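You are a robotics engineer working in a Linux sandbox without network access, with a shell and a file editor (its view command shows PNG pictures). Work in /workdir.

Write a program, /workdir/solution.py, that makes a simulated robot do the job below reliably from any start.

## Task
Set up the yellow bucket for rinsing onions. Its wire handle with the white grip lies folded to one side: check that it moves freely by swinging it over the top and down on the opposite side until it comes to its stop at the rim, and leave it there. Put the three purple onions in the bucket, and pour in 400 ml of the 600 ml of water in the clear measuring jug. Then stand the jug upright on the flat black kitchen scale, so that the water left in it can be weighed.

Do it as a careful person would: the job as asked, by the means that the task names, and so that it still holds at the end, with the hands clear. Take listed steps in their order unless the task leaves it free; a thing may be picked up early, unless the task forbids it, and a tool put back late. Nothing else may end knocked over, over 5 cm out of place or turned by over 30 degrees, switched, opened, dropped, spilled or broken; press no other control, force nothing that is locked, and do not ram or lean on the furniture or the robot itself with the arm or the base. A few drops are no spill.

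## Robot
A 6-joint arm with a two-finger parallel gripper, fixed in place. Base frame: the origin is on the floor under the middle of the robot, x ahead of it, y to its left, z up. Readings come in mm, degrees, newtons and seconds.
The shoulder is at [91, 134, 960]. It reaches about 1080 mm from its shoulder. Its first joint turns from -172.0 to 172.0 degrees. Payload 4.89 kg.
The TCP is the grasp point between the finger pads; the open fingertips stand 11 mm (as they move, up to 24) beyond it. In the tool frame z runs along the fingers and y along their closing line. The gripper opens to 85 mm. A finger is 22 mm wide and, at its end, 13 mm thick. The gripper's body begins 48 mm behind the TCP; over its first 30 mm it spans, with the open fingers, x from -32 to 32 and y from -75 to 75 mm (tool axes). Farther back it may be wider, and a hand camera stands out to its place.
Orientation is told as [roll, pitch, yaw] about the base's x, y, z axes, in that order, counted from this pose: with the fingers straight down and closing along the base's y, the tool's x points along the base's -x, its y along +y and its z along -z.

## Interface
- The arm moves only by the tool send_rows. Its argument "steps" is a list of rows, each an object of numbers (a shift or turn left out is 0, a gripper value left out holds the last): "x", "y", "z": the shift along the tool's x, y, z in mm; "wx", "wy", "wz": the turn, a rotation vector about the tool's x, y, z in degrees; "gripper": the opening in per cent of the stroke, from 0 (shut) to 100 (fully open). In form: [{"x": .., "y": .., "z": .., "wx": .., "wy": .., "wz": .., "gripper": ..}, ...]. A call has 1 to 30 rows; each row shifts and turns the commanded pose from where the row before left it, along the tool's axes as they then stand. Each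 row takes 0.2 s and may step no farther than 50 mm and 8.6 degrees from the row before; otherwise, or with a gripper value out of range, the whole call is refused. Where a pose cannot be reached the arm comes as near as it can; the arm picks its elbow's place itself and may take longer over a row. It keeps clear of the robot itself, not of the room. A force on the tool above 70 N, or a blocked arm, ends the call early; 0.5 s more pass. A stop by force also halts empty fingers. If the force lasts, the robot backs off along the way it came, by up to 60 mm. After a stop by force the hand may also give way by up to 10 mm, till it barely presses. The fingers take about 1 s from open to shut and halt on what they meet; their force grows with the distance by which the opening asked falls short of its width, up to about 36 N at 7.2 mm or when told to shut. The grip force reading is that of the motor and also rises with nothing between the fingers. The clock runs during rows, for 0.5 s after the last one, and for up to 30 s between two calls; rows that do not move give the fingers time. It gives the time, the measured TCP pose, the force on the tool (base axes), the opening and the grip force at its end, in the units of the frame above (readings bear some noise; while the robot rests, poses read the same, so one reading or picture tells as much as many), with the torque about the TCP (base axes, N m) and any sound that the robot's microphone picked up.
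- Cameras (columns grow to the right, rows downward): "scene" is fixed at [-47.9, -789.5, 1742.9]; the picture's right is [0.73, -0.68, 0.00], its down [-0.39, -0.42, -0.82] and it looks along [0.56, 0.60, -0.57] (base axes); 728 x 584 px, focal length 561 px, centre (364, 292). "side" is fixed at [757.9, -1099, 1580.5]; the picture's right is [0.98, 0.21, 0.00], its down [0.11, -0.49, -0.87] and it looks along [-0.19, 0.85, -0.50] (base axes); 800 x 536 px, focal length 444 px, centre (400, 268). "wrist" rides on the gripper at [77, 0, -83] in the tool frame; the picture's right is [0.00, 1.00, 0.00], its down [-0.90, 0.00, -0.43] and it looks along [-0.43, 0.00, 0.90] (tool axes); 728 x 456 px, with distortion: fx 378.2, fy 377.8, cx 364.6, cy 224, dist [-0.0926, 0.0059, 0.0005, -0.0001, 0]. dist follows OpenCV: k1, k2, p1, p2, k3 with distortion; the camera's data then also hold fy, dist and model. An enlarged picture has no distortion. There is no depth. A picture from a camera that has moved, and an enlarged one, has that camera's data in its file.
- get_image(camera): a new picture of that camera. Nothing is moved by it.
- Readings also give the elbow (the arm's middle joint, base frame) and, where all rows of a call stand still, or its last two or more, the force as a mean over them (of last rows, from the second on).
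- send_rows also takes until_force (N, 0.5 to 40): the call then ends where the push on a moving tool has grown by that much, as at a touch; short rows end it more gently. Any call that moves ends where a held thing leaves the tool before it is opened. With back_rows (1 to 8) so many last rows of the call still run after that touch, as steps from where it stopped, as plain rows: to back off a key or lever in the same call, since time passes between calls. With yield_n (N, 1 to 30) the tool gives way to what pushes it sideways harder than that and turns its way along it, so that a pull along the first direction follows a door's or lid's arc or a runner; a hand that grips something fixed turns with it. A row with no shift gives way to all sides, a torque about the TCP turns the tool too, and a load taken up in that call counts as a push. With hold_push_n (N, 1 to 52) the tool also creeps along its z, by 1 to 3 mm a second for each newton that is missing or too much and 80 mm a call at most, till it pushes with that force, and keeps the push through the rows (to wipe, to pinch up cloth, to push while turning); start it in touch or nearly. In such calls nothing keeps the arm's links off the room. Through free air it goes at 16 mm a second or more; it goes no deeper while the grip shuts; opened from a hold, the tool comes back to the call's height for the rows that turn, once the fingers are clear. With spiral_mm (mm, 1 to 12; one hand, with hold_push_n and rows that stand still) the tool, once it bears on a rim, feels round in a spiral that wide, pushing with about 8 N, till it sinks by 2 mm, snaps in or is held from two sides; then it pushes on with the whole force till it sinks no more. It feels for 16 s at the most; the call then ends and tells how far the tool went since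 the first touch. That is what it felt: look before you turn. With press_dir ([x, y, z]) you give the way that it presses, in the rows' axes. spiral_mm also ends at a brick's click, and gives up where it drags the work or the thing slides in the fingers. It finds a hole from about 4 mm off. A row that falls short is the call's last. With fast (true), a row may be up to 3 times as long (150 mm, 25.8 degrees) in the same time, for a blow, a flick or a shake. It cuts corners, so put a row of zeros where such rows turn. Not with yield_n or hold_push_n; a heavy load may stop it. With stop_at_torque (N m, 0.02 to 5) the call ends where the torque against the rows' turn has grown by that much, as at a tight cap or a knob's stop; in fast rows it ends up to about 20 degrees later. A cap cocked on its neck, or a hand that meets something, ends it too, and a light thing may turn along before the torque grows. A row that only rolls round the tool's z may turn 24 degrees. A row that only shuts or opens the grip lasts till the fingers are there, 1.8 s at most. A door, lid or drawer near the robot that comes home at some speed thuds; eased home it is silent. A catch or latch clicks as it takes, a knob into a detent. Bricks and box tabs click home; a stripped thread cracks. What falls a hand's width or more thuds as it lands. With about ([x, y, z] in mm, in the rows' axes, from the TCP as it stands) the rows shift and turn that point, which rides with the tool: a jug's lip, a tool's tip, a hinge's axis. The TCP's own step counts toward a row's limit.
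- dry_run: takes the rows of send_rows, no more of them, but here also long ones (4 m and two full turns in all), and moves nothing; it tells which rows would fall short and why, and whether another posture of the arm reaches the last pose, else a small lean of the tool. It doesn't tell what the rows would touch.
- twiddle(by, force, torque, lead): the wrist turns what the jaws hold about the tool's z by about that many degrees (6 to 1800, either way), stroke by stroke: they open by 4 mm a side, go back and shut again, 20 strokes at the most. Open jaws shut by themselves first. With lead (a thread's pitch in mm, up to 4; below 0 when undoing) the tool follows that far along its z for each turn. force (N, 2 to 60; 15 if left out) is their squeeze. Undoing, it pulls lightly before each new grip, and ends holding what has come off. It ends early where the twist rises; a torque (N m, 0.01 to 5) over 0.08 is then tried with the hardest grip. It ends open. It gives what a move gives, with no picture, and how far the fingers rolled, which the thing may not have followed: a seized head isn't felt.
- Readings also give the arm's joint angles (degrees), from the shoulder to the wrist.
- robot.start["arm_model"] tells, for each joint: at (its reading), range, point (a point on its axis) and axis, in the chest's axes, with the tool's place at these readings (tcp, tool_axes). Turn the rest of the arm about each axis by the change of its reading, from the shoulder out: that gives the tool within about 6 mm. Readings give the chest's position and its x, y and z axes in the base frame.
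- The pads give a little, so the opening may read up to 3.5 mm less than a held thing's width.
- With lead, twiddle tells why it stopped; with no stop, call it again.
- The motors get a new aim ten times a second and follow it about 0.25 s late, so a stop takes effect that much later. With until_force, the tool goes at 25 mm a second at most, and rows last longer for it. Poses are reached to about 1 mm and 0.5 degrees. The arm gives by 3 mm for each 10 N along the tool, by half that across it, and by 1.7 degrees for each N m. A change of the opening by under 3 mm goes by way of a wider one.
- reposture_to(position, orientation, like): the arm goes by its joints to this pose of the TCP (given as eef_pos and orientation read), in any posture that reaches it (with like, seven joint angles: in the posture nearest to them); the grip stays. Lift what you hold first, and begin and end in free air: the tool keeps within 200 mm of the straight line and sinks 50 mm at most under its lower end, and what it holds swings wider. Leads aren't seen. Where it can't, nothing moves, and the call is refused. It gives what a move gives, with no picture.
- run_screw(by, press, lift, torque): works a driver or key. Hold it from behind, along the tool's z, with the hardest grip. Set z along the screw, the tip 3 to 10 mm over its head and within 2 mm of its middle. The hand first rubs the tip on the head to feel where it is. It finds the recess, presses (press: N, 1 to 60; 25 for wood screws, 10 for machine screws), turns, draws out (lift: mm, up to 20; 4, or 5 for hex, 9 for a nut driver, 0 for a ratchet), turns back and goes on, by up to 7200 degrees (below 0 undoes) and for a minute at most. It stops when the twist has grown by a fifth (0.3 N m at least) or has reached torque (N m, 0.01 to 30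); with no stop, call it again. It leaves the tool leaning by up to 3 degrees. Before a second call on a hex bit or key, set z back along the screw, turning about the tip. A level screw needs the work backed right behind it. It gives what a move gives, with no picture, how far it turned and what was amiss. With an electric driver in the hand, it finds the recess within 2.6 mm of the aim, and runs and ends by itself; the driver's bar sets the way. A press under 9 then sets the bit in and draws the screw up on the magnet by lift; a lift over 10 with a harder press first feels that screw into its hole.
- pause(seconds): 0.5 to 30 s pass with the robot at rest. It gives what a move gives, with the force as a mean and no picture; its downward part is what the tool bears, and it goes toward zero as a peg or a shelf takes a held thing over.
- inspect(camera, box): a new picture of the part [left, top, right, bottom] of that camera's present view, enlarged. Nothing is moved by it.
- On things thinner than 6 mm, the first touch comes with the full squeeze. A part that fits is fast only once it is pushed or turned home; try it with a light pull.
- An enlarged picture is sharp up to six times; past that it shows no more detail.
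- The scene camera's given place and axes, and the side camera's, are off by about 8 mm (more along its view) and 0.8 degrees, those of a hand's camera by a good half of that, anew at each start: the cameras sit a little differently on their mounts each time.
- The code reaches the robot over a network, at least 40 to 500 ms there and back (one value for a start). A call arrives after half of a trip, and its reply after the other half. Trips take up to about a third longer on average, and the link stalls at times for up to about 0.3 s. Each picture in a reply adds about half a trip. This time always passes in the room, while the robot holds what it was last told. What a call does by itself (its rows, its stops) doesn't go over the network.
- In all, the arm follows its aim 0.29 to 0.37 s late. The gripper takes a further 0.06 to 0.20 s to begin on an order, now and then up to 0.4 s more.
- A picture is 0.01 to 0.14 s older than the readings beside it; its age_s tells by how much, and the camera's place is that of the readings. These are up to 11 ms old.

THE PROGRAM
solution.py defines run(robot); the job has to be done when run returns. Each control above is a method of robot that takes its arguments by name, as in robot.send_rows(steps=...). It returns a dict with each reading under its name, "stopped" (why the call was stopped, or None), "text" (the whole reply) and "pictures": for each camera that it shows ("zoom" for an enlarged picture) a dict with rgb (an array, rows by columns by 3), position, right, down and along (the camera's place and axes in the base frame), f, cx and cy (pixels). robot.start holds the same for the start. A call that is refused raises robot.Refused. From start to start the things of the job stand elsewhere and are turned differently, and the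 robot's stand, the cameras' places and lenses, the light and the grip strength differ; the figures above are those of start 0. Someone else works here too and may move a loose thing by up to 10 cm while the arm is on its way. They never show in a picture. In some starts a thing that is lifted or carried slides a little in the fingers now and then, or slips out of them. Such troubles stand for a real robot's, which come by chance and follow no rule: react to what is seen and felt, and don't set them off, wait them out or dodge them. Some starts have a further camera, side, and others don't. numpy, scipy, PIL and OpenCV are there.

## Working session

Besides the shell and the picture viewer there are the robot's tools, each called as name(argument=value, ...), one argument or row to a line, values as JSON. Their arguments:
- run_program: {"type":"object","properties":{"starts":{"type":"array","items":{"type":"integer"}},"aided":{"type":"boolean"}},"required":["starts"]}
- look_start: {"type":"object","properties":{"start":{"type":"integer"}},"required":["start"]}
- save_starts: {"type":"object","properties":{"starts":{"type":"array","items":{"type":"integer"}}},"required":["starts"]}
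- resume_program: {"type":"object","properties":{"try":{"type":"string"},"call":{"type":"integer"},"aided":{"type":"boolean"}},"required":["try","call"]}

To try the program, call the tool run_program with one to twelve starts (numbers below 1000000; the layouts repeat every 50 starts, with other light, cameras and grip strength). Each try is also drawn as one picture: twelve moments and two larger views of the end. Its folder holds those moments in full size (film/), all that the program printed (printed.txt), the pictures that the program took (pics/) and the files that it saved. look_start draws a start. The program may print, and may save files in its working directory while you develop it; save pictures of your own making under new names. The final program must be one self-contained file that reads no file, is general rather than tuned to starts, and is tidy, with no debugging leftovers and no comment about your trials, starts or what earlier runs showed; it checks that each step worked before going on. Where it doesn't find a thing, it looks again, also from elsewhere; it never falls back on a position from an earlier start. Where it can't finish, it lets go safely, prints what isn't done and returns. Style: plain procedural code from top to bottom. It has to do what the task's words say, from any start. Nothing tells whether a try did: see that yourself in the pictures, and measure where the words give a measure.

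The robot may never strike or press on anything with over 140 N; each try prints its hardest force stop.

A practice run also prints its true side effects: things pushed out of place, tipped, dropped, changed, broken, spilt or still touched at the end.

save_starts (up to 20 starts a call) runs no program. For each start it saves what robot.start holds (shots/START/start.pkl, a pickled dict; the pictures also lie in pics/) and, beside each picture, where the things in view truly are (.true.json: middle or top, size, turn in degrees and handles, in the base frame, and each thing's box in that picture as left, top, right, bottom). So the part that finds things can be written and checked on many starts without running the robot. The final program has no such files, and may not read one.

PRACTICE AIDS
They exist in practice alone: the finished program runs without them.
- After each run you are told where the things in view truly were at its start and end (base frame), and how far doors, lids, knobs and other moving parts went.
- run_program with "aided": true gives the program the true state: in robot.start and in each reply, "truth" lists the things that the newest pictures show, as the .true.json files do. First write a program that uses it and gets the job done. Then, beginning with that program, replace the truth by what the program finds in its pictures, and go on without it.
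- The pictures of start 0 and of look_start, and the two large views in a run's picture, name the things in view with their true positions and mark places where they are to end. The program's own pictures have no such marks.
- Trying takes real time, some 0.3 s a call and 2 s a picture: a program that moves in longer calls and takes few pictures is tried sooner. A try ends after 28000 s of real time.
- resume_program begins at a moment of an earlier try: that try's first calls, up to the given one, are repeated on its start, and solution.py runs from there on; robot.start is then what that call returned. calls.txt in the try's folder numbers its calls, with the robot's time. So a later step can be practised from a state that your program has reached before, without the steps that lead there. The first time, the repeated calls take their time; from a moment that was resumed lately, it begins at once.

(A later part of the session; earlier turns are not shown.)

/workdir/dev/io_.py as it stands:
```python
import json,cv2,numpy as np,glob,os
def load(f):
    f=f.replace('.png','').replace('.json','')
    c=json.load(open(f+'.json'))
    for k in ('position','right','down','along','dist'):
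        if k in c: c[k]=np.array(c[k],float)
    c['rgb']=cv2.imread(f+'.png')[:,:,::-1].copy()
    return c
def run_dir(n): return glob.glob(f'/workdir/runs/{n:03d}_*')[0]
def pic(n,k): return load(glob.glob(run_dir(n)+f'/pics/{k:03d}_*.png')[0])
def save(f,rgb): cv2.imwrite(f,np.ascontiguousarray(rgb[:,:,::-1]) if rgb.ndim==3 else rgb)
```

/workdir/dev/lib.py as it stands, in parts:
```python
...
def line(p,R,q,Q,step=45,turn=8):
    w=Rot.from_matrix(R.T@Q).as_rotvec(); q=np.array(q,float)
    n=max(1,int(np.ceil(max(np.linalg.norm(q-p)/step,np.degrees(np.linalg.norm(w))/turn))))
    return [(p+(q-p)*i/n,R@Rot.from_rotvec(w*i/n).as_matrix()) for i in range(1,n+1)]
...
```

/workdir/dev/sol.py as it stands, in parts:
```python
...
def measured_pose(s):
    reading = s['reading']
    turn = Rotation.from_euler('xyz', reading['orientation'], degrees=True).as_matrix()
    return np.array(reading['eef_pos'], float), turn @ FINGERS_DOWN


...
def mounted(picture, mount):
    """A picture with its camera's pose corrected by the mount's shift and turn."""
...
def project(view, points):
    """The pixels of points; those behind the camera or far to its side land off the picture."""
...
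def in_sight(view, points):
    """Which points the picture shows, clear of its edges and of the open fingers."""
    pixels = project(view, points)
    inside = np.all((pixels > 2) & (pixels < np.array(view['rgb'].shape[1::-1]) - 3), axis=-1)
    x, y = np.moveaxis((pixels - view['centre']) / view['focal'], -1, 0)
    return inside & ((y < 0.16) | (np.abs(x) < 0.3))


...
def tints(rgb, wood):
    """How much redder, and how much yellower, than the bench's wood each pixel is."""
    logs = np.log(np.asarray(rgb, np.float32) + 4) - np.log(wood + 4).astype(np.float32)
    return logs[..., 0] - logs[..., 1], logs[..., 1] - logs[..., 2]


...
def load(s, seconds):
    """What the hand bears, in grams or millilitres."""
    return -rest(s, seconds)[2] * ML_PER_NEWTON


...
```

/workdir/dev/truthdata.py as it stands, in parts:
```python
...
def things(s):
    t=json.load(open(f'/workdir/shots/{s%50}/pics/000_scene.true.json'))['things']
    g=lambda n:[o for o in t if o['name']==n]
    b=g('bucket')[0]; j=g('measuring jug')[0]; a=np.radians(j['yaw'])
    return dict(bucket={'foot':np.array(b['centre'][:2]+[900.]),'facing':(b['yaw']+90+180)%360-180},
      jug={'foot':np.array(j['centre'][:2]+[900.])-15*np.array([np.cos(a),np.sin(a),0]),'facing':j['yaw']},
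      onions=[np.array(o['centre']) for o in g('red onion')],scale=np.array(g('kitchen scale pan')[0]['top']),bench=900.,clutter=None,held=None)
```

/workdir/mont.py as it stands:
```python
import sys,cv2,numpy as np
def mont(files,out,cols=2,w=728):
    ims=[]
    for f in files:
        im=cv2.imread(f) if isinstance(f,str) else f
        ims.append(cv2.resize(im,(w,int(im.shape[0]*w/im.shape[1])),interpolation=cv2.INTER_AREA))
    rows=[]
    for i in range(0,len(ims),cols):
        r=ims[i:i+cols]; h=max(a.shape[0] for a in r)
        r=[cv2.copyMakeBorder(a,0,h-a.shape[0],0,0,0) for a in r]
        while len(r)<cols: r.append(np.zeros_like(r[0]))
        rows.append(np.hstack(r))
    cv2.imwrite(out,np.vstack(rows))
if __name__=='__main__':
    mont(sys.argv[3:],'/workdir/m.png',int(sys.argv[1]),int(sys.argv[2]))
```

```bash
cd /workdir; cat runs/021_start0/notes.txt | cut -c1-170; echo; grep -v "fit_bucket" runs/021_start44/notes.txt | head -30 | cut -c1-150; echo;  grep -v "fit_bucket" runs/021_start17/notes.txt | tail -42 | cut -c1-150
```

```text
  15 t=   0.0 calibrate -> True  (6.7s)
  15 t=   0.0 fit_bucket -> [618.7, 173.3, 899.8]  (0.0s)
  15 t=   0.0 see_bucket -> [[618.6, 173.3, 899.8],357.9]  (0.6s)
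  15 t=   0.0 see_jug -> [572.5, -284.0, 899.8]  (3.2s)
  15 t=   0.0 see_scale -> [663.0, -596.0, 918.8]  (0.9s)
  15 t=   0.0 see_onions -> [[848.8, -309.1, 929.8],[765.6, -132.7, 929.8],[767.3, -40.1, 929.8]]  (0.2s)
  15 t=   0.0 see_onions -> [[765.8, -132.5, 929.8],[847.3, -307.5, 929.8]]  (0.1s)
  15 t=   0.0 see_onions -> [[764.5, -132.1, 929.8],[771.7, -30.9, 929.8],[845.3, -301.0, 929.8]]  (0.2s)
  15 t=   0.0 see_onions -> [[849.7, -307.4, 929.8],[772.4, -32.4, 929.8],[762.0, -131.6, 929.8]]  (0.2s)
  15 t=   0.0 see_onions -> [[766.5, -131.7, 929.8],[847.9, -308.3, 929.8],[768.1, -35.4, 929.8]]  (0.2s)
  15 t=   0.0 see_clutter -> <scipy.spatial._ckdtree.cKDTree object at 0x7f1ee1e12a40>  (0.5s)
  15 t=   0.0 survey -> None  (13.4s)
  18 t=   0.0 see_grip -> True  (0.0s)
  18 t=   0.0 grip_lies_at -> True  (0.2s)
  18 t=   0.0 plan_swing -> {spot:-30,roll:1,sway:24}  (3.0s)
  21 t=   0.0 fit_bucket -> [620.5, 171.5, 899.8]  (0.0s)
  21 t=   0.0 bucket_in_place -> True  (0.1s)
  25 t=   0.0 fit_bucket -> [619.3, 172.9, 899.8]  (0.0s)
  25 t=   0.0 bucket_in_place -> True  (0.1s)
  33 t=   0.0 fit_bucket -> [613.0, 173.2, 899.8]  (0.0s)
  33 t=   0.0 bucket_in_place -> True  (0.1s)
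  35 STOP stopped in row 20: the force on the tool changed by as much as was asked; the commanded pose now lies on the row's line, as far along as the tool got at [503.6,
  36 t= 106.4 carry_handle_over -> False  (3.9s)
  40 t=   0.0 fit_bucket -> [617.1, 176.2, 899.8]  (0.0s)
  40 t=   0.0 see_bucket -> [[617.2, 176.2, 899.8],4.0]  (0.4s)
  43 t=   0.0 fit_bucket -> [618.7, 175.8, 899.8]  (0.0s)
  43 t=   0.0 see_bucket -> [[618.6, 175.8, 899.8],-0.9]  (0.4s)
  43 t=   0.0 fit_bucket -> [618.0, 176.0, 899.8]  (0.0s)
  43 t=   0.0 see_bucket -> [[618.0, 176.0, 899.8],-1.0]  (0.4s)
  43 t=   0.0 find_bucket -> None  (1.5s)
  46 t=   0.0 see_grip -> True  (0.0s)
  46 t=   0.0 grip_lies_at -> True  (0.2s)
  49 t=   0.0 see_onions -> [[772.6, -31.9, 929.8],[764.2, -132.2, 929.8]]  (0.2s)
  49 t=   0.0 sight_onion -> [772.6, -31.9, 929.8]  (0.2s)
  52 t=   0.0 see_onions -> [[772.8, -31.6, 929.8]]  (0.2s)
  52 t=   0.0 sight_onion -> [772.8, -31.6, 929.8]  (0.2s)
  55 t=   0.0 see_onions -> [[772.6, -27.9, 929.8]]  (0.2s)
  55 t=   0.0 sight_onion -> [772.6, -27.9, 929.8]  (0.2s)
  57 t= 155.3 take_onion -> True  (1.9s)
  57 t= 155.3 plan_release -> [[629.5, 166.3, 974.8],arr]  (1.3s)
  60 t=   0.0 fit_bucket -> None  (0.1s)
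  60 t=   0.0 bucket_in_place -> False  (0.1s)
  65 t=   0.0 fit_bucket -> [616.7, 176.1, 899.8]  (0.0s)
  65 t=   0.0 see_bucket -> [[616.7, 176.1, 899.8],None]  (0.3s)
  65 t=   0.0 find_bucket -> None  (0.5s)
  65 t=   0.0 plan_release -> [[630.8, 181.2, 974.8],arr]  (1.3s)
  68 t=   0.0 fit_bucket -> None  (0.1s)
  68 t=   0.0 bucket_in_place -> False  (0.2s)
  73 t=   0.0 fit_bucket -> [616.7, 176.0, 899.8]  (0.0s)
  73 t=   0.0 see_bucket -> [[616.7, 176.0, 899.8],None]  (0.4s)
  73 t=   0.0 find_bucket -> None  (0.5s)
  73 t=   0.0 plan_release -> [[630.8, 181.1, 974.8],arr]  (1.3s)
  76 t=   0.0 fit_bucket -> None  (0.1s)
  76 t=   0.0 bucket_in_place -> False  (0.1s)
  81 t=   0.0 fit_bucket -> [616.9, 176.1, 899.8]  (0.0s)
  81 t=   0.0 see_bucket -> [[616.9, 176.1, 899.8],None]  (0.3s)
  81 t=   0.0 find_bucket -> None  (0.4s)
  81 t=   0.0 plan_release -> [[631.0, 181.2, 974.8],arr]  (1.0s)
  84 t=   0.0 fit_bucket -> None  (0.1s)
  84 t=   0.0 bucket_in_place -> False  (0.2s)
  90 STOP stopped in row 11: the force on the tool changed by as much as was asked; the commanded pose now lies on the row's line, as far along as the tool got at [773.2,
  92 t= 231.7 set_down -> True  (1.5s)

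  15 t=   0.0 calibrate -> True  (6.4s)
  15 t=   0.0 see_bucket -> [[650.8, 251.7, 899.0],21.6]  (0.4s)
  15 t=   0.0 see_jug -> [547.0, -300.5, 899.0]  (3.2s)
  15 t=   0.0 see_scale -> [663.0, -548.0, 918.0]  (0.9s)
  15 t=   0.0 see_onions -> [[572.8, -118.2, 929.0],[873.9, -335.1, 929.0],[776.6, -234.7, 929.0]]  (0.2s)
  15 t=   0.0 see_onions -> [[571.7, -119.5, 929.0],[775.5, -231.1, 929.0],[870.9, -333.7, 929.0]]  (0.2s)
  15 t=   0.0 see_onions -> [[571.8, -117.5, 929.0],[774.4, -227.3, 929.0]]  (0.2s)
  15 t=   0.0 see_onions -> [[572.4, -119.6, 929.0],[875.8, -333.4, 929.0],[775.9, -231.5, 929.0]]  (0.2s)
  15 t=   0.0 see_onions -> [[572.3, -119.5, 929.0],[776.0, -232.9, 929.0],[872.3, -334.5, 929.0]]  (0.2s)
  15 t=   0.0 see_clutter -> <scipy.spatial._ckdtree.cKDTree object at 0x7f25d8ad6a40>  (0.8s)
  15 t=   0.0 survey -> None  (13.3s)
  18 t=   0.0 see_grip -> False  (0.0s)
  21 t=   0.0 see_grip -> False  (0.0s)
  21 t=   0.0 grip_lies_at -> False  (0.4s)
  24 t=   0.0 see_grip -> False  (0.0s)
  27 t=   0.0 see_grip -> False  (0.0s)
  30 t=   0.0 see_grip -> False  (0.0s)
  30 t=   0.0 grip_lies_at -> False  (0.6s)
  33 t=   0.0 see_bucket -> [[650.0, 252.6, 899.0],20.4]  (0.4s)
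  36 t=   0.0 see_bucket -> [[650.5, 251.7, 899.0],20.2]  (0.2s)
  36 t=   0.0 see_bucket -> [[650.2, 252.3, 899.0],20.2]  (0.3s)
  36 t=   0.0 find_bucket -> None  (1.2s)
  39 t=   0.0 see_grip -> False  (0.0s)
  42 t=   0.0 see_grip -> False  (0.0s)
  42 t=   0.0 grip_lies_at -> False  (0.3s)
  45 t=   0.0 see_grip -> False  (0.0s)
  48 t=   0.0 see_grip -> False  (0.0s)
  51 t=   0.0 see_grip -> False  (0.0s)
  51 t=   0.0 grip_lies_at -> False  (0.7s)
  54 t=   0.0 see_bucket -> [[650.3, 252.5, 899.0],20.2]  (0.5s)

 244 t=   0.0 see_bucket -> [[715.4, 228.9, 898.5],273.8]  (0.4s)
 244 t=   0.0 see_onions -> [[709.4, 217.6, 932.5],[745.8, 170.8, 932.5]]  (0.0s)
 247 t=   0.0 see_bucket -> [[714.1, 228.2, 898.5],273.3]  (0.4s)
 247 t=   0.0 see_onions -> [[709.7, 217.8, 932.5],[745.6, 170.6, 932.5]]  (0.0s)
 247 t=   0.0 count_onions_in_bucket -> 2  (1.1s)
 262 t=   0.0 see_onions -> [[759.3, -229.7, 928.5]]  (0.1s)
 262 t=   0.0 see_onions -> [[759.5, -227.4, 928.5]]  (0.1s)
 262 t=   0.0 see_onions -> [[760.1, -226.0, 928.5]]  (0.1s)
 262 t=   0.0 see_onions -> []  (0.1s)
 262 t=   0.0 see_onions -> [[760.1, -228.2, 928.5]]  (0.1s)
 262 t=   0.0 find_onions -> True  (1.2s)
 265 t=   0.0 see_onions -> []  (0.2s)
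 265 t=   0.0 sight_onion -> None  (0.2s)
 265 t=   0.0 take_onion -> False  (0.8s)
 270 t=   0.0 see_bucket -> [[715.0, 228.8, 898.5],274.1]  (0.2s)
 270 t=   0.0 see_onions -> [[709.6, 217.2, 932.5],[745.6, 170.3, 932.5]]  (0.0s)
 273 t=   0.0 see_bucket -> [[714.1, 227.9, 898.5],273.3]  (0.4s)
 273 t=   0.0 see_onions -> [[709.5, 217.6, 932.5],[745.9, 170.2, 932.5]]  (0.0s)
 273 t=   0.0 count_onions_in_bucket -> 2  (1.0s)
 288 t=   0.0 see_onions -> [[759.1, -229.5, 928.5]]  (0.1s)
 288 t=   0.0 see_onions -> [[759.4, -227.7, 928.5]]  (0.1s)
 288 t=   0.0 see_onions -> [[760.1, -225.9, 928.5]]  (0.1s)
 288 t=   0.0 see_onions -> []  (0.1s)
 288 t=   0.0 see_onions -> [[759.9, -227.8, 928.5]]  (0.1s)
 288 t=   0.0 find_onions -> True  (1.3s)
 291 t=   0.0 see_onions -> []  (0.1s)
 291 t=   0.0 sight_onion -> None  (0.1s)
 291 t=   0.0 take_onion -> False  (0.8s)
 296 t=   0.0 see_bucket -> [[715.0, 228.7, 898.5],274.4]  (0.3s)
 296 t=   0.0 see_onions -> [[709.6, 217.4, 932.5],[745.5, 170.6, 932.5]]  (0.0s)
 299 t=   0.0 see_bucket -> [[714.1, 228.0, 898.5],273.5]  (0.3s)
 299 t=   0.0 see_onions -> [[709.1, 217.8, 932.5],[745.5, 170.1, 932.5]]  (0.0s)
 299 t=   0.0 count_onions_in_bucket -> 2  (1.0s)
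 314 t=   0.0 see_onions -> [[758.9, -229.5, 928.5]]  (0.1s)
 314 t=   0.0 see_onions -> [[758.9, -227.8, 928.5]]  (0.1s)
 314 t=   0.0 see_onions -> [[759.7, -225.5, 928.5]]  (0.1s)
 314 t=   0.0 see_onions -> []  (0.1s)
 314 t=   0.0 see_onions -> [[759.9, -228.4, 928.5]]  (0.1s)
 314 t=   0.0 find_onions -> True  (0.9s)
 317 t=   0.0 see_onions -> []  (0.1s)
 317 t=   0.0 sight_onion -> None  (0.1s)
 317 t=   0.0 take_onion -> False  (0.5s)
```

```bash
cd /workdir; python3 mont.py 3 480 runs/021_start0/pics/060_wrist.png runs/021_start0/pics/018_wrist.png runs/021_start0/pics/046_wrist.png runs/021_start44/pics/018_wrist.png runs/021_start44/pics/021_wrist.png runs/021_start44/pics/024_wrist.png runs/021_start46/pics/018_wrist.png runs/021_start46/pics/021_wrist.png runs/021_start17/pics/265_wrist.png; python3 - <<'EOF'
import pickle
L=pickle.load(open('/workdir/runs/021_start0/log.pkl','rb'))
print(L[35][2]['text'][:900]); print(L[34][2].keys(), L[33][2].keys())
EOF
grep -c STOP runs/021_start17/notes.txt; grep -E "STOP|carry|lay_|take_|in_place" runs/021_start17/notes.txt | cut -c1-100 | head -30
```

```text
t: 103.9
eef_pos: [503.6, 122.5, 1178.8]
orientation: [46.2, 15.8, -45.1]
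wrist_force: [0.4, -0.7, 0.2]
wrist_torque: [0.01, 0.01, 0.02]
gripper_width: 84.6
gripper_force: 0.1
joint angles: [-27.7, -22.8, 0.0, 115.3, 95.7, 41.8, 25.6]
elbow: [-80.4, 82.3, 1352.4]
joints allow a turn about the tool's z of: [150.0, -200.0]
chest position: [0.1, 0.1, 960.1]
chest axes: [[1.0, 0.0, 0.0], [0.0, 1.0, 0.0], [0.0, 0.0, 1.0]]
stopped in row 20: the force on the tool changed by as much as was asked; the commanded pose now lies on the row's line, as far along as the tool got
dict_keys(['stopped', 'text', 't', 'eef_pos', 'orientation', 'wrist_force', 'wrist_torque', 'gripper_width', 'gripper_force', 'joint angles', 'elbow', "joints allow a turn about the tool's z of", 'chest position', 'chest axes']) dict_keys(['stopped', 'text', 'taken'])
2
  21 t=   0.0 bucket_in_place -> True  (0.1s)
  25 t=   0.0 bucket_in_place -> True  (0.1s)
  33 t=   0.0 bucket_in_place -> True  (0.1s)
  35 STOP stopped in row 19: the force on the tool changed by as much as was asked; the commanded po
  36 t=  86.4 carry_handle_over -> False  (3.2s)
  57 t= 123.7 take_onion -> True  (3.0s)
  60 t=   0.0 bucket_in_place -> True  (0.1s)
  63 t= 146.3 lay_onion_in_bucket -> True  (2.8s)
  74 t= 166.9 take_onion -> True  (2.1s)
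  77 t=   0.0 bucket_in_place -> True  (0.1s)
  78 STOP stopped in row 14: the force on the tool changed by as much as was asked; the commanded po
  80 t= 189.0 lay_onion_in_bucket -> True  (2.0s)
  83 t=   0.0 take_onion -> False  (1.6s)
 109 t=   0.0 take_onion -> False  (0.8s)
 135 t=   0.0 take_onion -> False  (1.3s)
 161 t=   0.0 take_onion -> False  (0.7s)
 187 t=   0.0 take_onion -> False  (0.9s)
 213 t=   0.0 take_onion -> False  (0.8s)
 239 t=   0.0 take_onion -> False  (1.1s)
 265 t=   0.0 take_onion -> False  (0.8s)
 291 t=   0.0 take_onion -> False  (0.8s)
 317 t=   0.0 take_onion -> False  (0.5s)[ WARN:0@0.043] global loadsave.cpp:275 findDecoder imread_('runs/021_start0/pics/060_wrist.png'): can't open/read file: check file path/integrity
Traceback (most recent call last):
  File "/workdir/mont.py", line 15, in <module>
    mont(sys.argv[3:],'/workdir/m.png',int(sys.argv[1]),int(sys.argv[2]))
    ~~~~^^^^^^^^^^^^^^^^^^^^^^^^^^^^^^^^^^^^^^^^^^^^^^^^^^^^^^^^^^^^^^^^^
  File "/workdir/mont.py", line 6, in mont
    ims.append(cv2.resize(im,(w,int(im.shape[0]*w/im.shape[1])),interpolation=cv2.INTER_AREA))
                                    ^^^^^^^^
AttributeError: 'NoneType' object has no attribute 'shape'
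```

View /workdir/m.png

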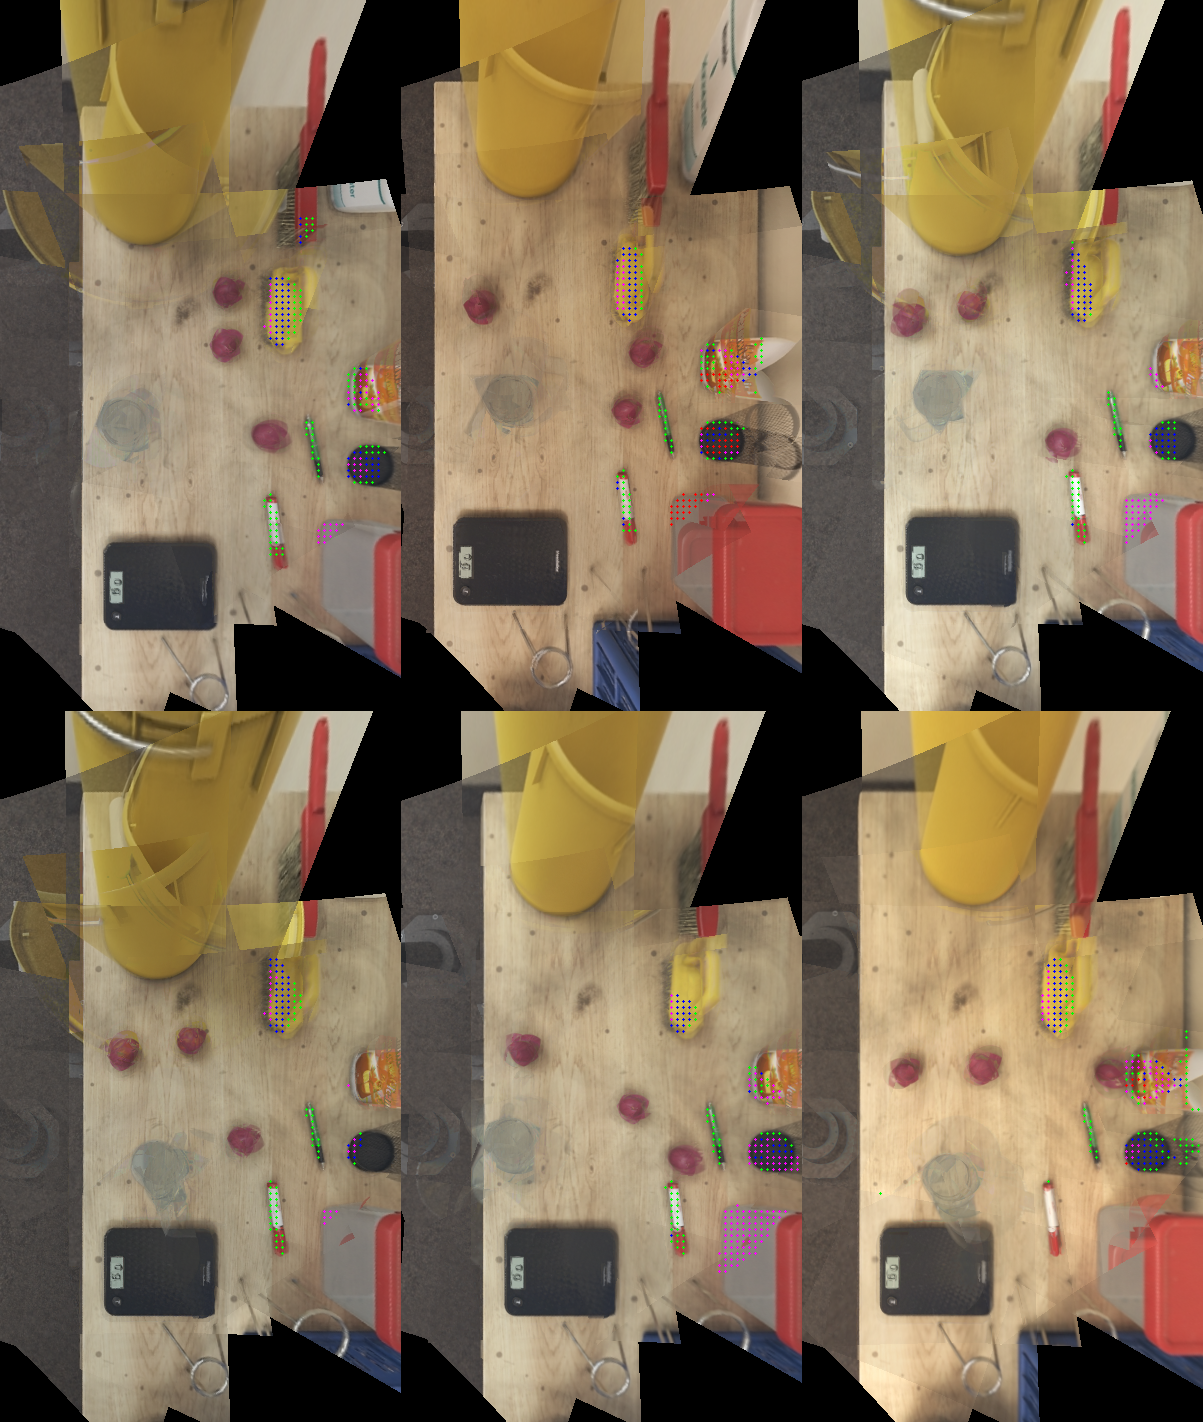

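```bash
cd /workdir; for s in 0 44 17; do ls runs/021_start$s/pics/*.png | xargs -n1 basename | sed 's/_wrist.png//' | tr '\n' ' '; echo; done; head -22 runs/021_start0/calls.txt | cut -c1-100; python3 - <<'EOF'
import pickle
L=pickle.load(open('/workdir/runs/021_start0/log.pkl','rb'))
print([i for i,l in enumerate(L) if l[0]=='get_image']); print(L[33][2])
EOF
```

```text
000_scene.png 000_side.png 000 004 008 012 016 020 024 028 033 044 053 057 061 065 069 072 079 085 088 094 098 103 107 113 
000_scene.png 000_side.png 000 004 008 012 016 020 024 028 032 036 040 044 048 052 056 060 063 067 071 074 078 082 085 089 093 096 100 104 107 111 114 118 121 125 128 132 135 138 142 
000_scene.png 000_side.png 000 004 007 011 015 019 023 027 032 043 052 055 059 063 067 070 077 085 088 092 098 106 111 115 118 122 125 128 132 135 141 144 147 151 154 157 161 164 170 173 176 180 183 186 189 193 198 201 205 208 211 214 218 221 226 230 233 236 239 243 246 249 255 258 261 264 267 271 274 277 282 286 289 292 295 298 302 305 310 313 317 320 323 326 329 332 338 341 344 347 350 353 357 360 
1 4.1 s send_rows
2 5.6 s pause
3 6.4 s get_image
4 10.6 s send_rows
5 12.1 s pause
6 12.6 s get_image
7 17.1 s send_rows
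8 18.6 s pause
9 19.0 s get_image
10 22.9 s send_rows
11 24.4 s pause
12 25.0 s get_image
13 30.7 s send_rows
14 32.2 s pause
15 32.6 s get_image
16 51.4 s send_rows
17 53.0 s pause
18 53.5 s get_image
19 63.0 s send_rows
20 64.6 s pause
21 65.1 s get_image
22 66.7 s send_rows
[3, 6, 9, 12, 15, 18, 21, 25, 33, 40, 43, 46, 49, 52, 55, 60, 65, 68, 73, 76, 81, 84, 89]
{'stopped': None, 'text': 'taken', 'taken': ''}
```

```bash
cd /workdir; cat >> dev/io_.py <<'EOF'
import pickle
def by_call(d):
    L=pickle.load(open(d+'/log.pkl','rb')); calls=[i for i,l in enumerate(L) if l[0]=='get_image' and l[1]['camera']=='wrist']
    return dict(zip(calls,sorted(glob.glob(d+'/pics/*wrist.png'))[1:]))
def rd(t):
    a,b=t.split('_'); return f'/workdir/runs/{int(a):03d}_start{b}'
def cal(d): return pickle.load(open(d+'/cal.pkl','rb'))
EOF
cat > dev/v.py <<'EOF'
import sys; sys.path.insert(0,'/workdir/dev'); sys.path.insert(0,'/workdir')
import io_,mont
fs=[]
for a in sys.argv[3:]:
    r,cs=a.split(':'); B=io_.by_call(io_.rd(r)); fs+=[B[int(c)] if int(c)>0 else list(B.values())[int(c)] for c in cs.split(',')]
mont.mont(fs,'/workdir/m.png',int(sys.argv[1]),int(sys.argv[2]))
EOF
python3 dev/v.py 3 480 21_0:60,18,46 21_44:18,21,24 21_46:18,21 21_17:265
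```

```text
Traceback (most recent call last):
  File "/workdir/dev/v.py", line 5, in <module>
    r,cs=a.split(':'); B=io_.by_call(io_.rd(r)); fs+=[B[int(c)] if int(c)>0 else list(B.values())[int(c)] for c in cs.split(',')]
                                                      ~^^^^^^^^
KeyError: 18
```

View /workdir/m.png

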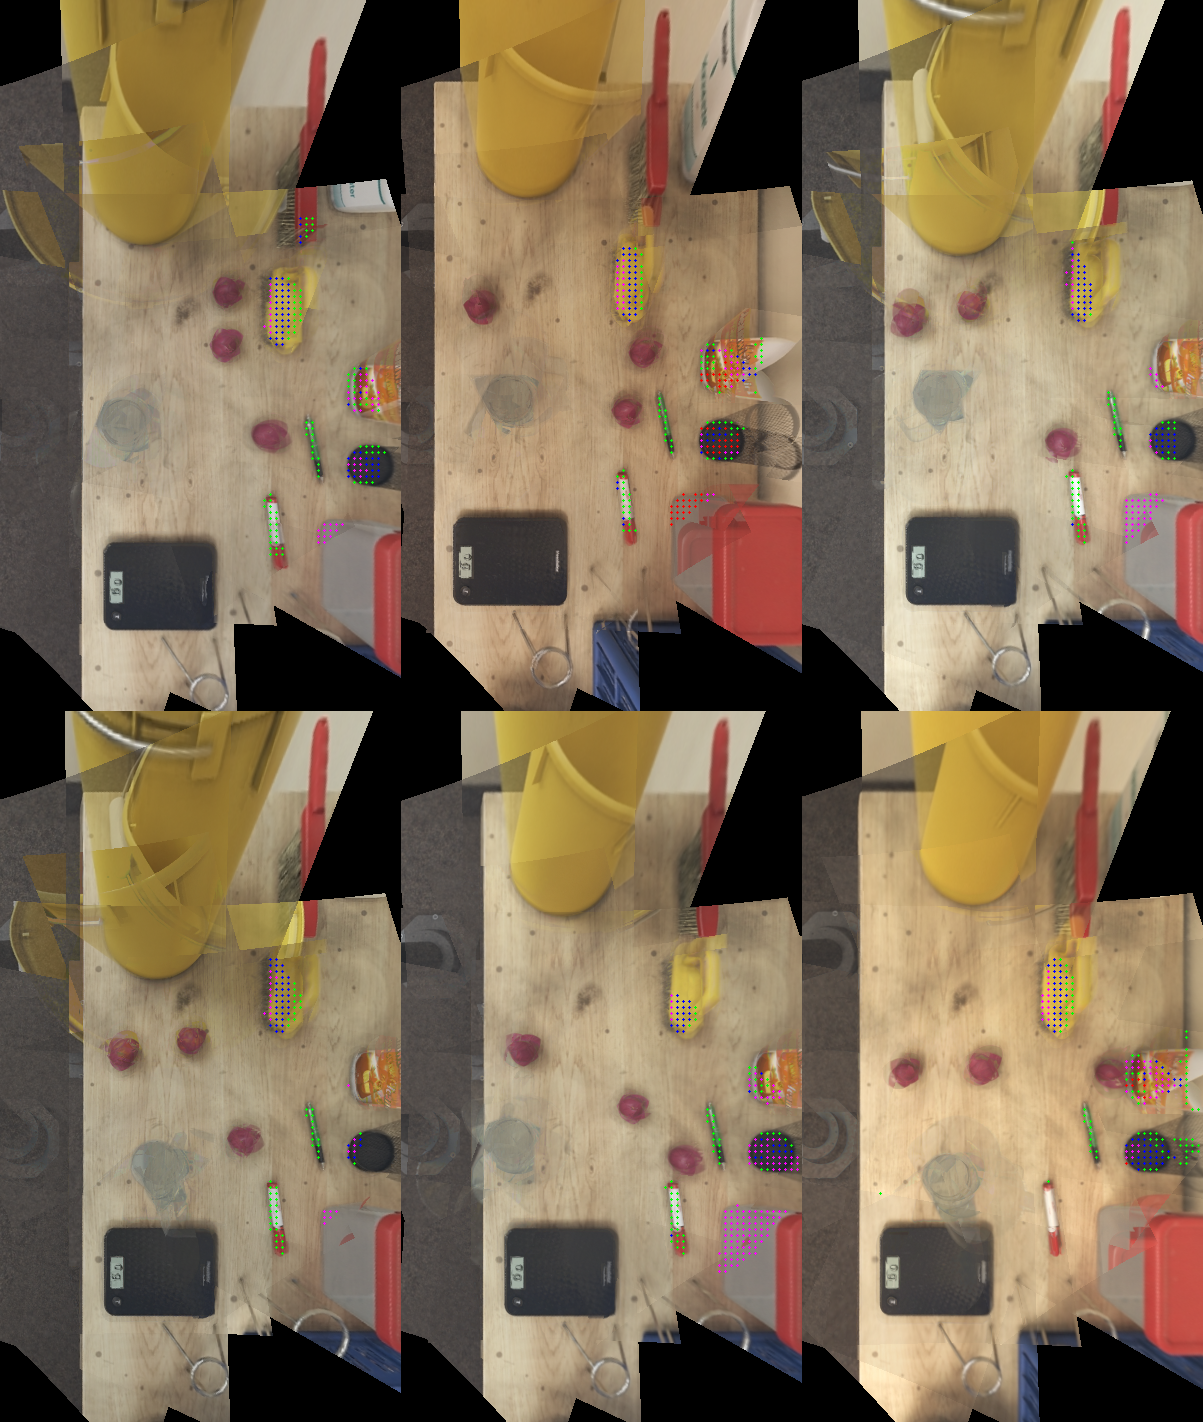

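```bash
cd /workdir; rm m.png; sed -i 's/B\[int(c)\] if int(c)>0/B[min(B,key=lambda k:abs(k-int(c)))] if int(c)>0/' dev/v.py; sed -i '1a import os\nif os.path.exists("/workdir/m.png"): os.remove("/workdir/m.png")' dev/v.py; python3 dev/v.py 3 480 21_0:60,18,46 21_44:18,21,24 21_46:19,22 21_17:265; ls -la m.png
```

```text
-rw-r--r-- 1 agent agent 1655111 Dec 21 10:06 m.png
```

View /workdir/m.png

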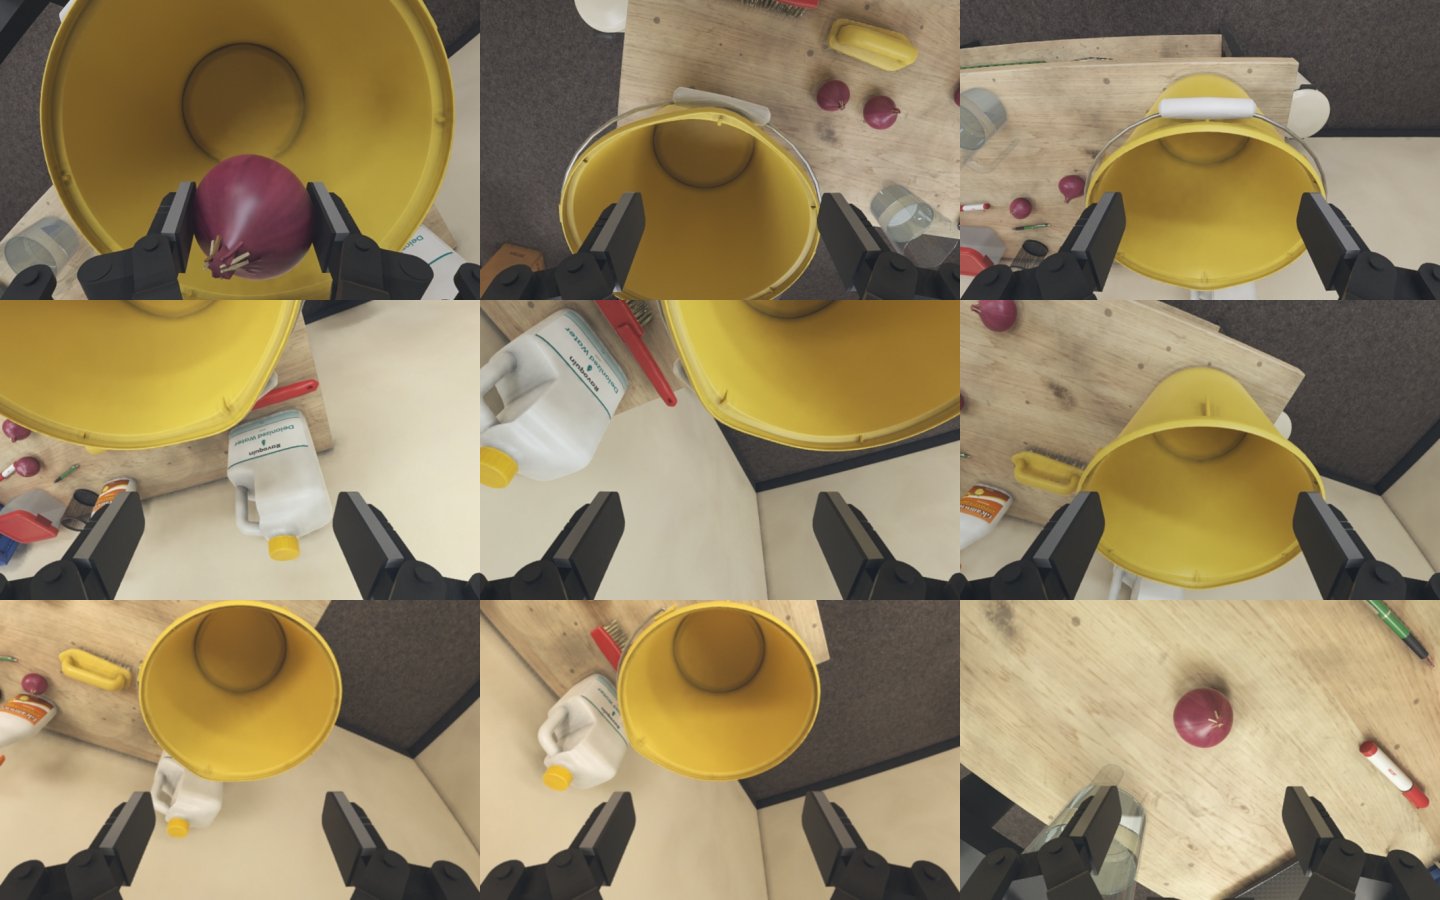

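```bash
cd /workdir; cat > dev/dbg_col.py <<'EOF'
import sys,time,json,pickle; sys.path.insert(0,'/workdir/dev'); sys.path.insert(0,'/workdir')
import numpy as np,cv2,sol,io_,truthdata,glob,mont,calib_all
np.set_printoptions(precision=2,suppress=True,linewidth=200)
im=np.full((600,900,3),255,np.uint8)
def plot(r,y,c):
    for a,b in zip(r,y): cv2.circle(im,(int(100+a*450),int(250-b*300)),1,c,-1)
rng=np.random.default_rng(0)
for d in sorted(glob.glob('runs/013*')+glob.glob('runs/021*')):
    st=int(d.split('start')[1]); T=truthdata.things(st); s=io_.cal(d)
    fs=sorted(glob.glob(d+'/pics/*wrist.png'))[1:]
    fs=fs[:5]+([io_.by_call(d)[265]] if d.endswith('021_start17') else [])
    for k,f in enumerate(fs):
        v=sol.mounted(io_.load(f),s['mount']); red,yel=sol.tints(cv2.GaussianBlur(v['rgb'],(0,0),1),s['wood']); m=np.zeros(red.shape,np.uint8); m2=m.copy()
        for o in T['onions'][2*(k==5):]:
            p=sol.project(v,o); r=v['focal'][0]/np.linalg.norm(o-v['place'])
            if sol.in_sight(v,o[None])[0]: cv2.circle(m,tuple(p.astype(int).tolist()),int(20*r),1,-1)
            cv2.circle(m2,tuple(p.astype(int).tolist()),int(55*r),1,-1)
        i=np.flatnonzero((m2==0)&(red>0.2)); 
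        if len(i) and k<5: i=rng.choice(i,60); plot(red.flat[i],yel.flat[i],(0,160,0))
        i=np.flatnonzero(m)
        if len(i): i=rng.choice(i,300 if k==5 else 60); plot(red.flat[i],yel.flat[i],(0,0,255) if k==5 else (200,0,200))
cv2.line(im,(100+90,int(250+.22*300)),(int(100+1.05*450),int(250+.305*300)),(0,0,0)); cv2.line(im,(int(100+1.05*450),int(250+.305*300)),(int(100+1.05*450),599),(0,0,0)); cv2.line(im,(0,250),(900,250),(128,128,128)); cv2.line(im,(100,0),(100,600),(128,128,128))
io_.save('m.png',im)
for d in ('runs/021_start0','runs/021_start17'):
    L=pickle.load(open(d+'/log.pkl','rb')); rows=L[35][1]['steps']; print(len(rows),[round(r['gripper']) for r in rows],L[35][2]['eef_pos'],L[34][2]['wrist_force'],L[35][2]['wrist_force'],L[34][2]['t'],L[35][2]['t'])
EOF
python3 dev/dbg_col.py
```

```text
22 [25, 33, 45, 56, 66, 72, 78, 84, 90, 95, 100, 100, 100, 100, 100, 100, 100, 100, 100, 100, 100, 100] [503.6, 122.5, 1178.8] [-0.9, -0.5, 0.6] [0.4, -0.7, 0.2] 98.4 103.9
21 [25, 34, 46, 58, 68, 74, 80, 86, 92, 98, 100, 100, 100, 100, 100, 100, 100, 100, 100, 100, 100] [644.7, 331.1, 1176.5] [1.1, -0.8, -0.8] [0.1, -0.2, -0.6] 79.8 84.7
```

View /workdir/m.png

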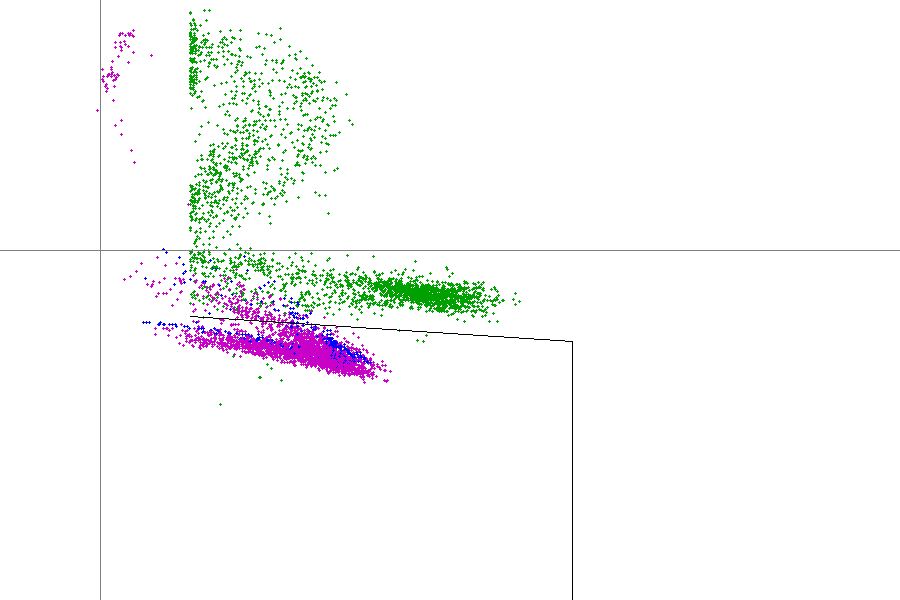

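```bash
cd /workdir; python3 - <<'EOF'
import pickle,glob,sys,numpy as np
sys.path.insert(0,'dev'); import sol,truthdata
np.set_printoptions(precision=0,suppress=True,linewidth=200)
for d in sorted(glob.glob('runs/020*'))+['runs/021_start0','runs/021_start17']:
    L=pickle.load(open(d+'/log.pkl','rb'))
    for i,(n,kw,r) in enumerate(L[:40]):
        if n=='send_rows' and kw.get('until_force') and len(kw['steps'])>15: print(d,i,len(kw['steps']),(r['stopped'] or '')[:18],r['wrist_force'])
for st,foot in ((0,[618,176,899]),(17,[715,228,899])):
    L=pickle.load(open(f'runs/021_start{st}/log.pkl','rb')); s={'reading':L[35][2]}; p,R=sol.measured_pose(s); print(st,'z axis',R[:,2]*100,'y axis',R[:,1]*100)
    for side in (-1,1):
        for z in (11,-26,-48):
            for y in (42.5,55.5):
                pts=[p+R@[x,side*y,z]-foot for x in (-11,11)]
                print('  side',side,'z',z,'y',y,[(round(np.hypot(*q[:2])),round(q[2])) for q in pts],end='')
            print()
    for c in ((32,0,-48),(-32,0,-48),(82,0,-73),(100,0,-90)):
        q=p+R@c-foot; print('  ',c,round(np.hypot(*q[:2])),round(q[2]),end='')
    print()
EOF
```

```text
runs/020_start0 18 21  [0.2, 0.2, -0.7]
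runs/020_start12 18 19  [-1.1, -0.2, 0.2]
runs/020_start31 18 19  [-0.3, 0.0, 0.7]
runs/020_start41 6 16  [-0.4, -0.5, 0.0]
runs/020_start41 18 23 stopped in row 20: [-0.2, 0.4, -0.4]
runs/020_start44 18 19  [0.9, -0.4, 0.2]
runs/020_start7 6 16  [-0.2, 0.0, -0.2]
runs/020_start7 18 22  [0.1, -0.1, 0.5]
runs/021_start0 35 22 stopped in row 20: [0.4, -0.7, 0.2]
runs/021_start17 35 21 stopped in row 19: [0.1, -0.2, -0.6]
0 z axis [ 38.  64. -67.] y axis [63. 35. 69.]
  side -1 z 11 y 42.5 [(147, 240), (154, 246)]  side -1 z 11 y 55.5 [(156, 231), (163, 237)]
  side -1 z -26 y 42.5 [(171, 265), (176, 271)]  side -1 z -26 y 55.5 [(180, 256), (186, 262)]
  side -1 z -48 y 42.5 [(186, 279), (190, 285)]  side -1 z -48 y 55.5 [(195, 270), (200, 276)]
  side 1 z 11 y 42.5 [(85, 299), (94, 305)]  side 1 z 11 y 55.5 [(76, 308), (85, 314)]
  side 1 z -26 y 42.5 [(110, 324), (115, 330)]  side 1 z -26 y 55.5 [(101, 333), (106, 339)]
  side 1 z -48 y 42.5 [(125, 338), (129, 344)]  side 1 z -48 y 55.5 [(116, 347), (120, 353)]
   (32, 0, -48) 166 320   (-32, 0, -48) 153 303   (82, 0, -73) 203 351   (100, 0, -90) 221 367
17 z axis [ 37. -58. -73.] y axis [-42.  60. -69.]
  side -1 z 11 y 42.5 [(87, 298), (87, 299)]  side -1 z 11 y 55.5 [(78, 307), (78, 308)]
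  side -1 z -26 y 42.5 [(112, 325), (112, 326)]  side -1 z -26 y 55.5 [(103, 334), (103, 335)]
  side -1 z -48 y 42.5 [(127, 341), (127, 342)]  side -1 z -48 y 55.5 [(118, 350), (118, 351)]
  side 1 z 11 y 42.5 [(148, 240), (149, 241)]  side 1 z 11 y 55.5 [(158, 231), (158, 232)]
  side 1 z -26 y 42.5 [(174, 267), (174, 268)]  side 1 z -26 y 55.5 [(183, 258), (183, 259)]
  side 1 z -48 y 42.5 [(189, 283), (189, 284)]  side 1 z -48 y 55.5 [(198, 274), (198, 275)]
   (32, 0, -48) 161 313   (-32, 0, -48) 161 312   (82, 0, -73) 193 333   (100, 0, -90) 211 345
```

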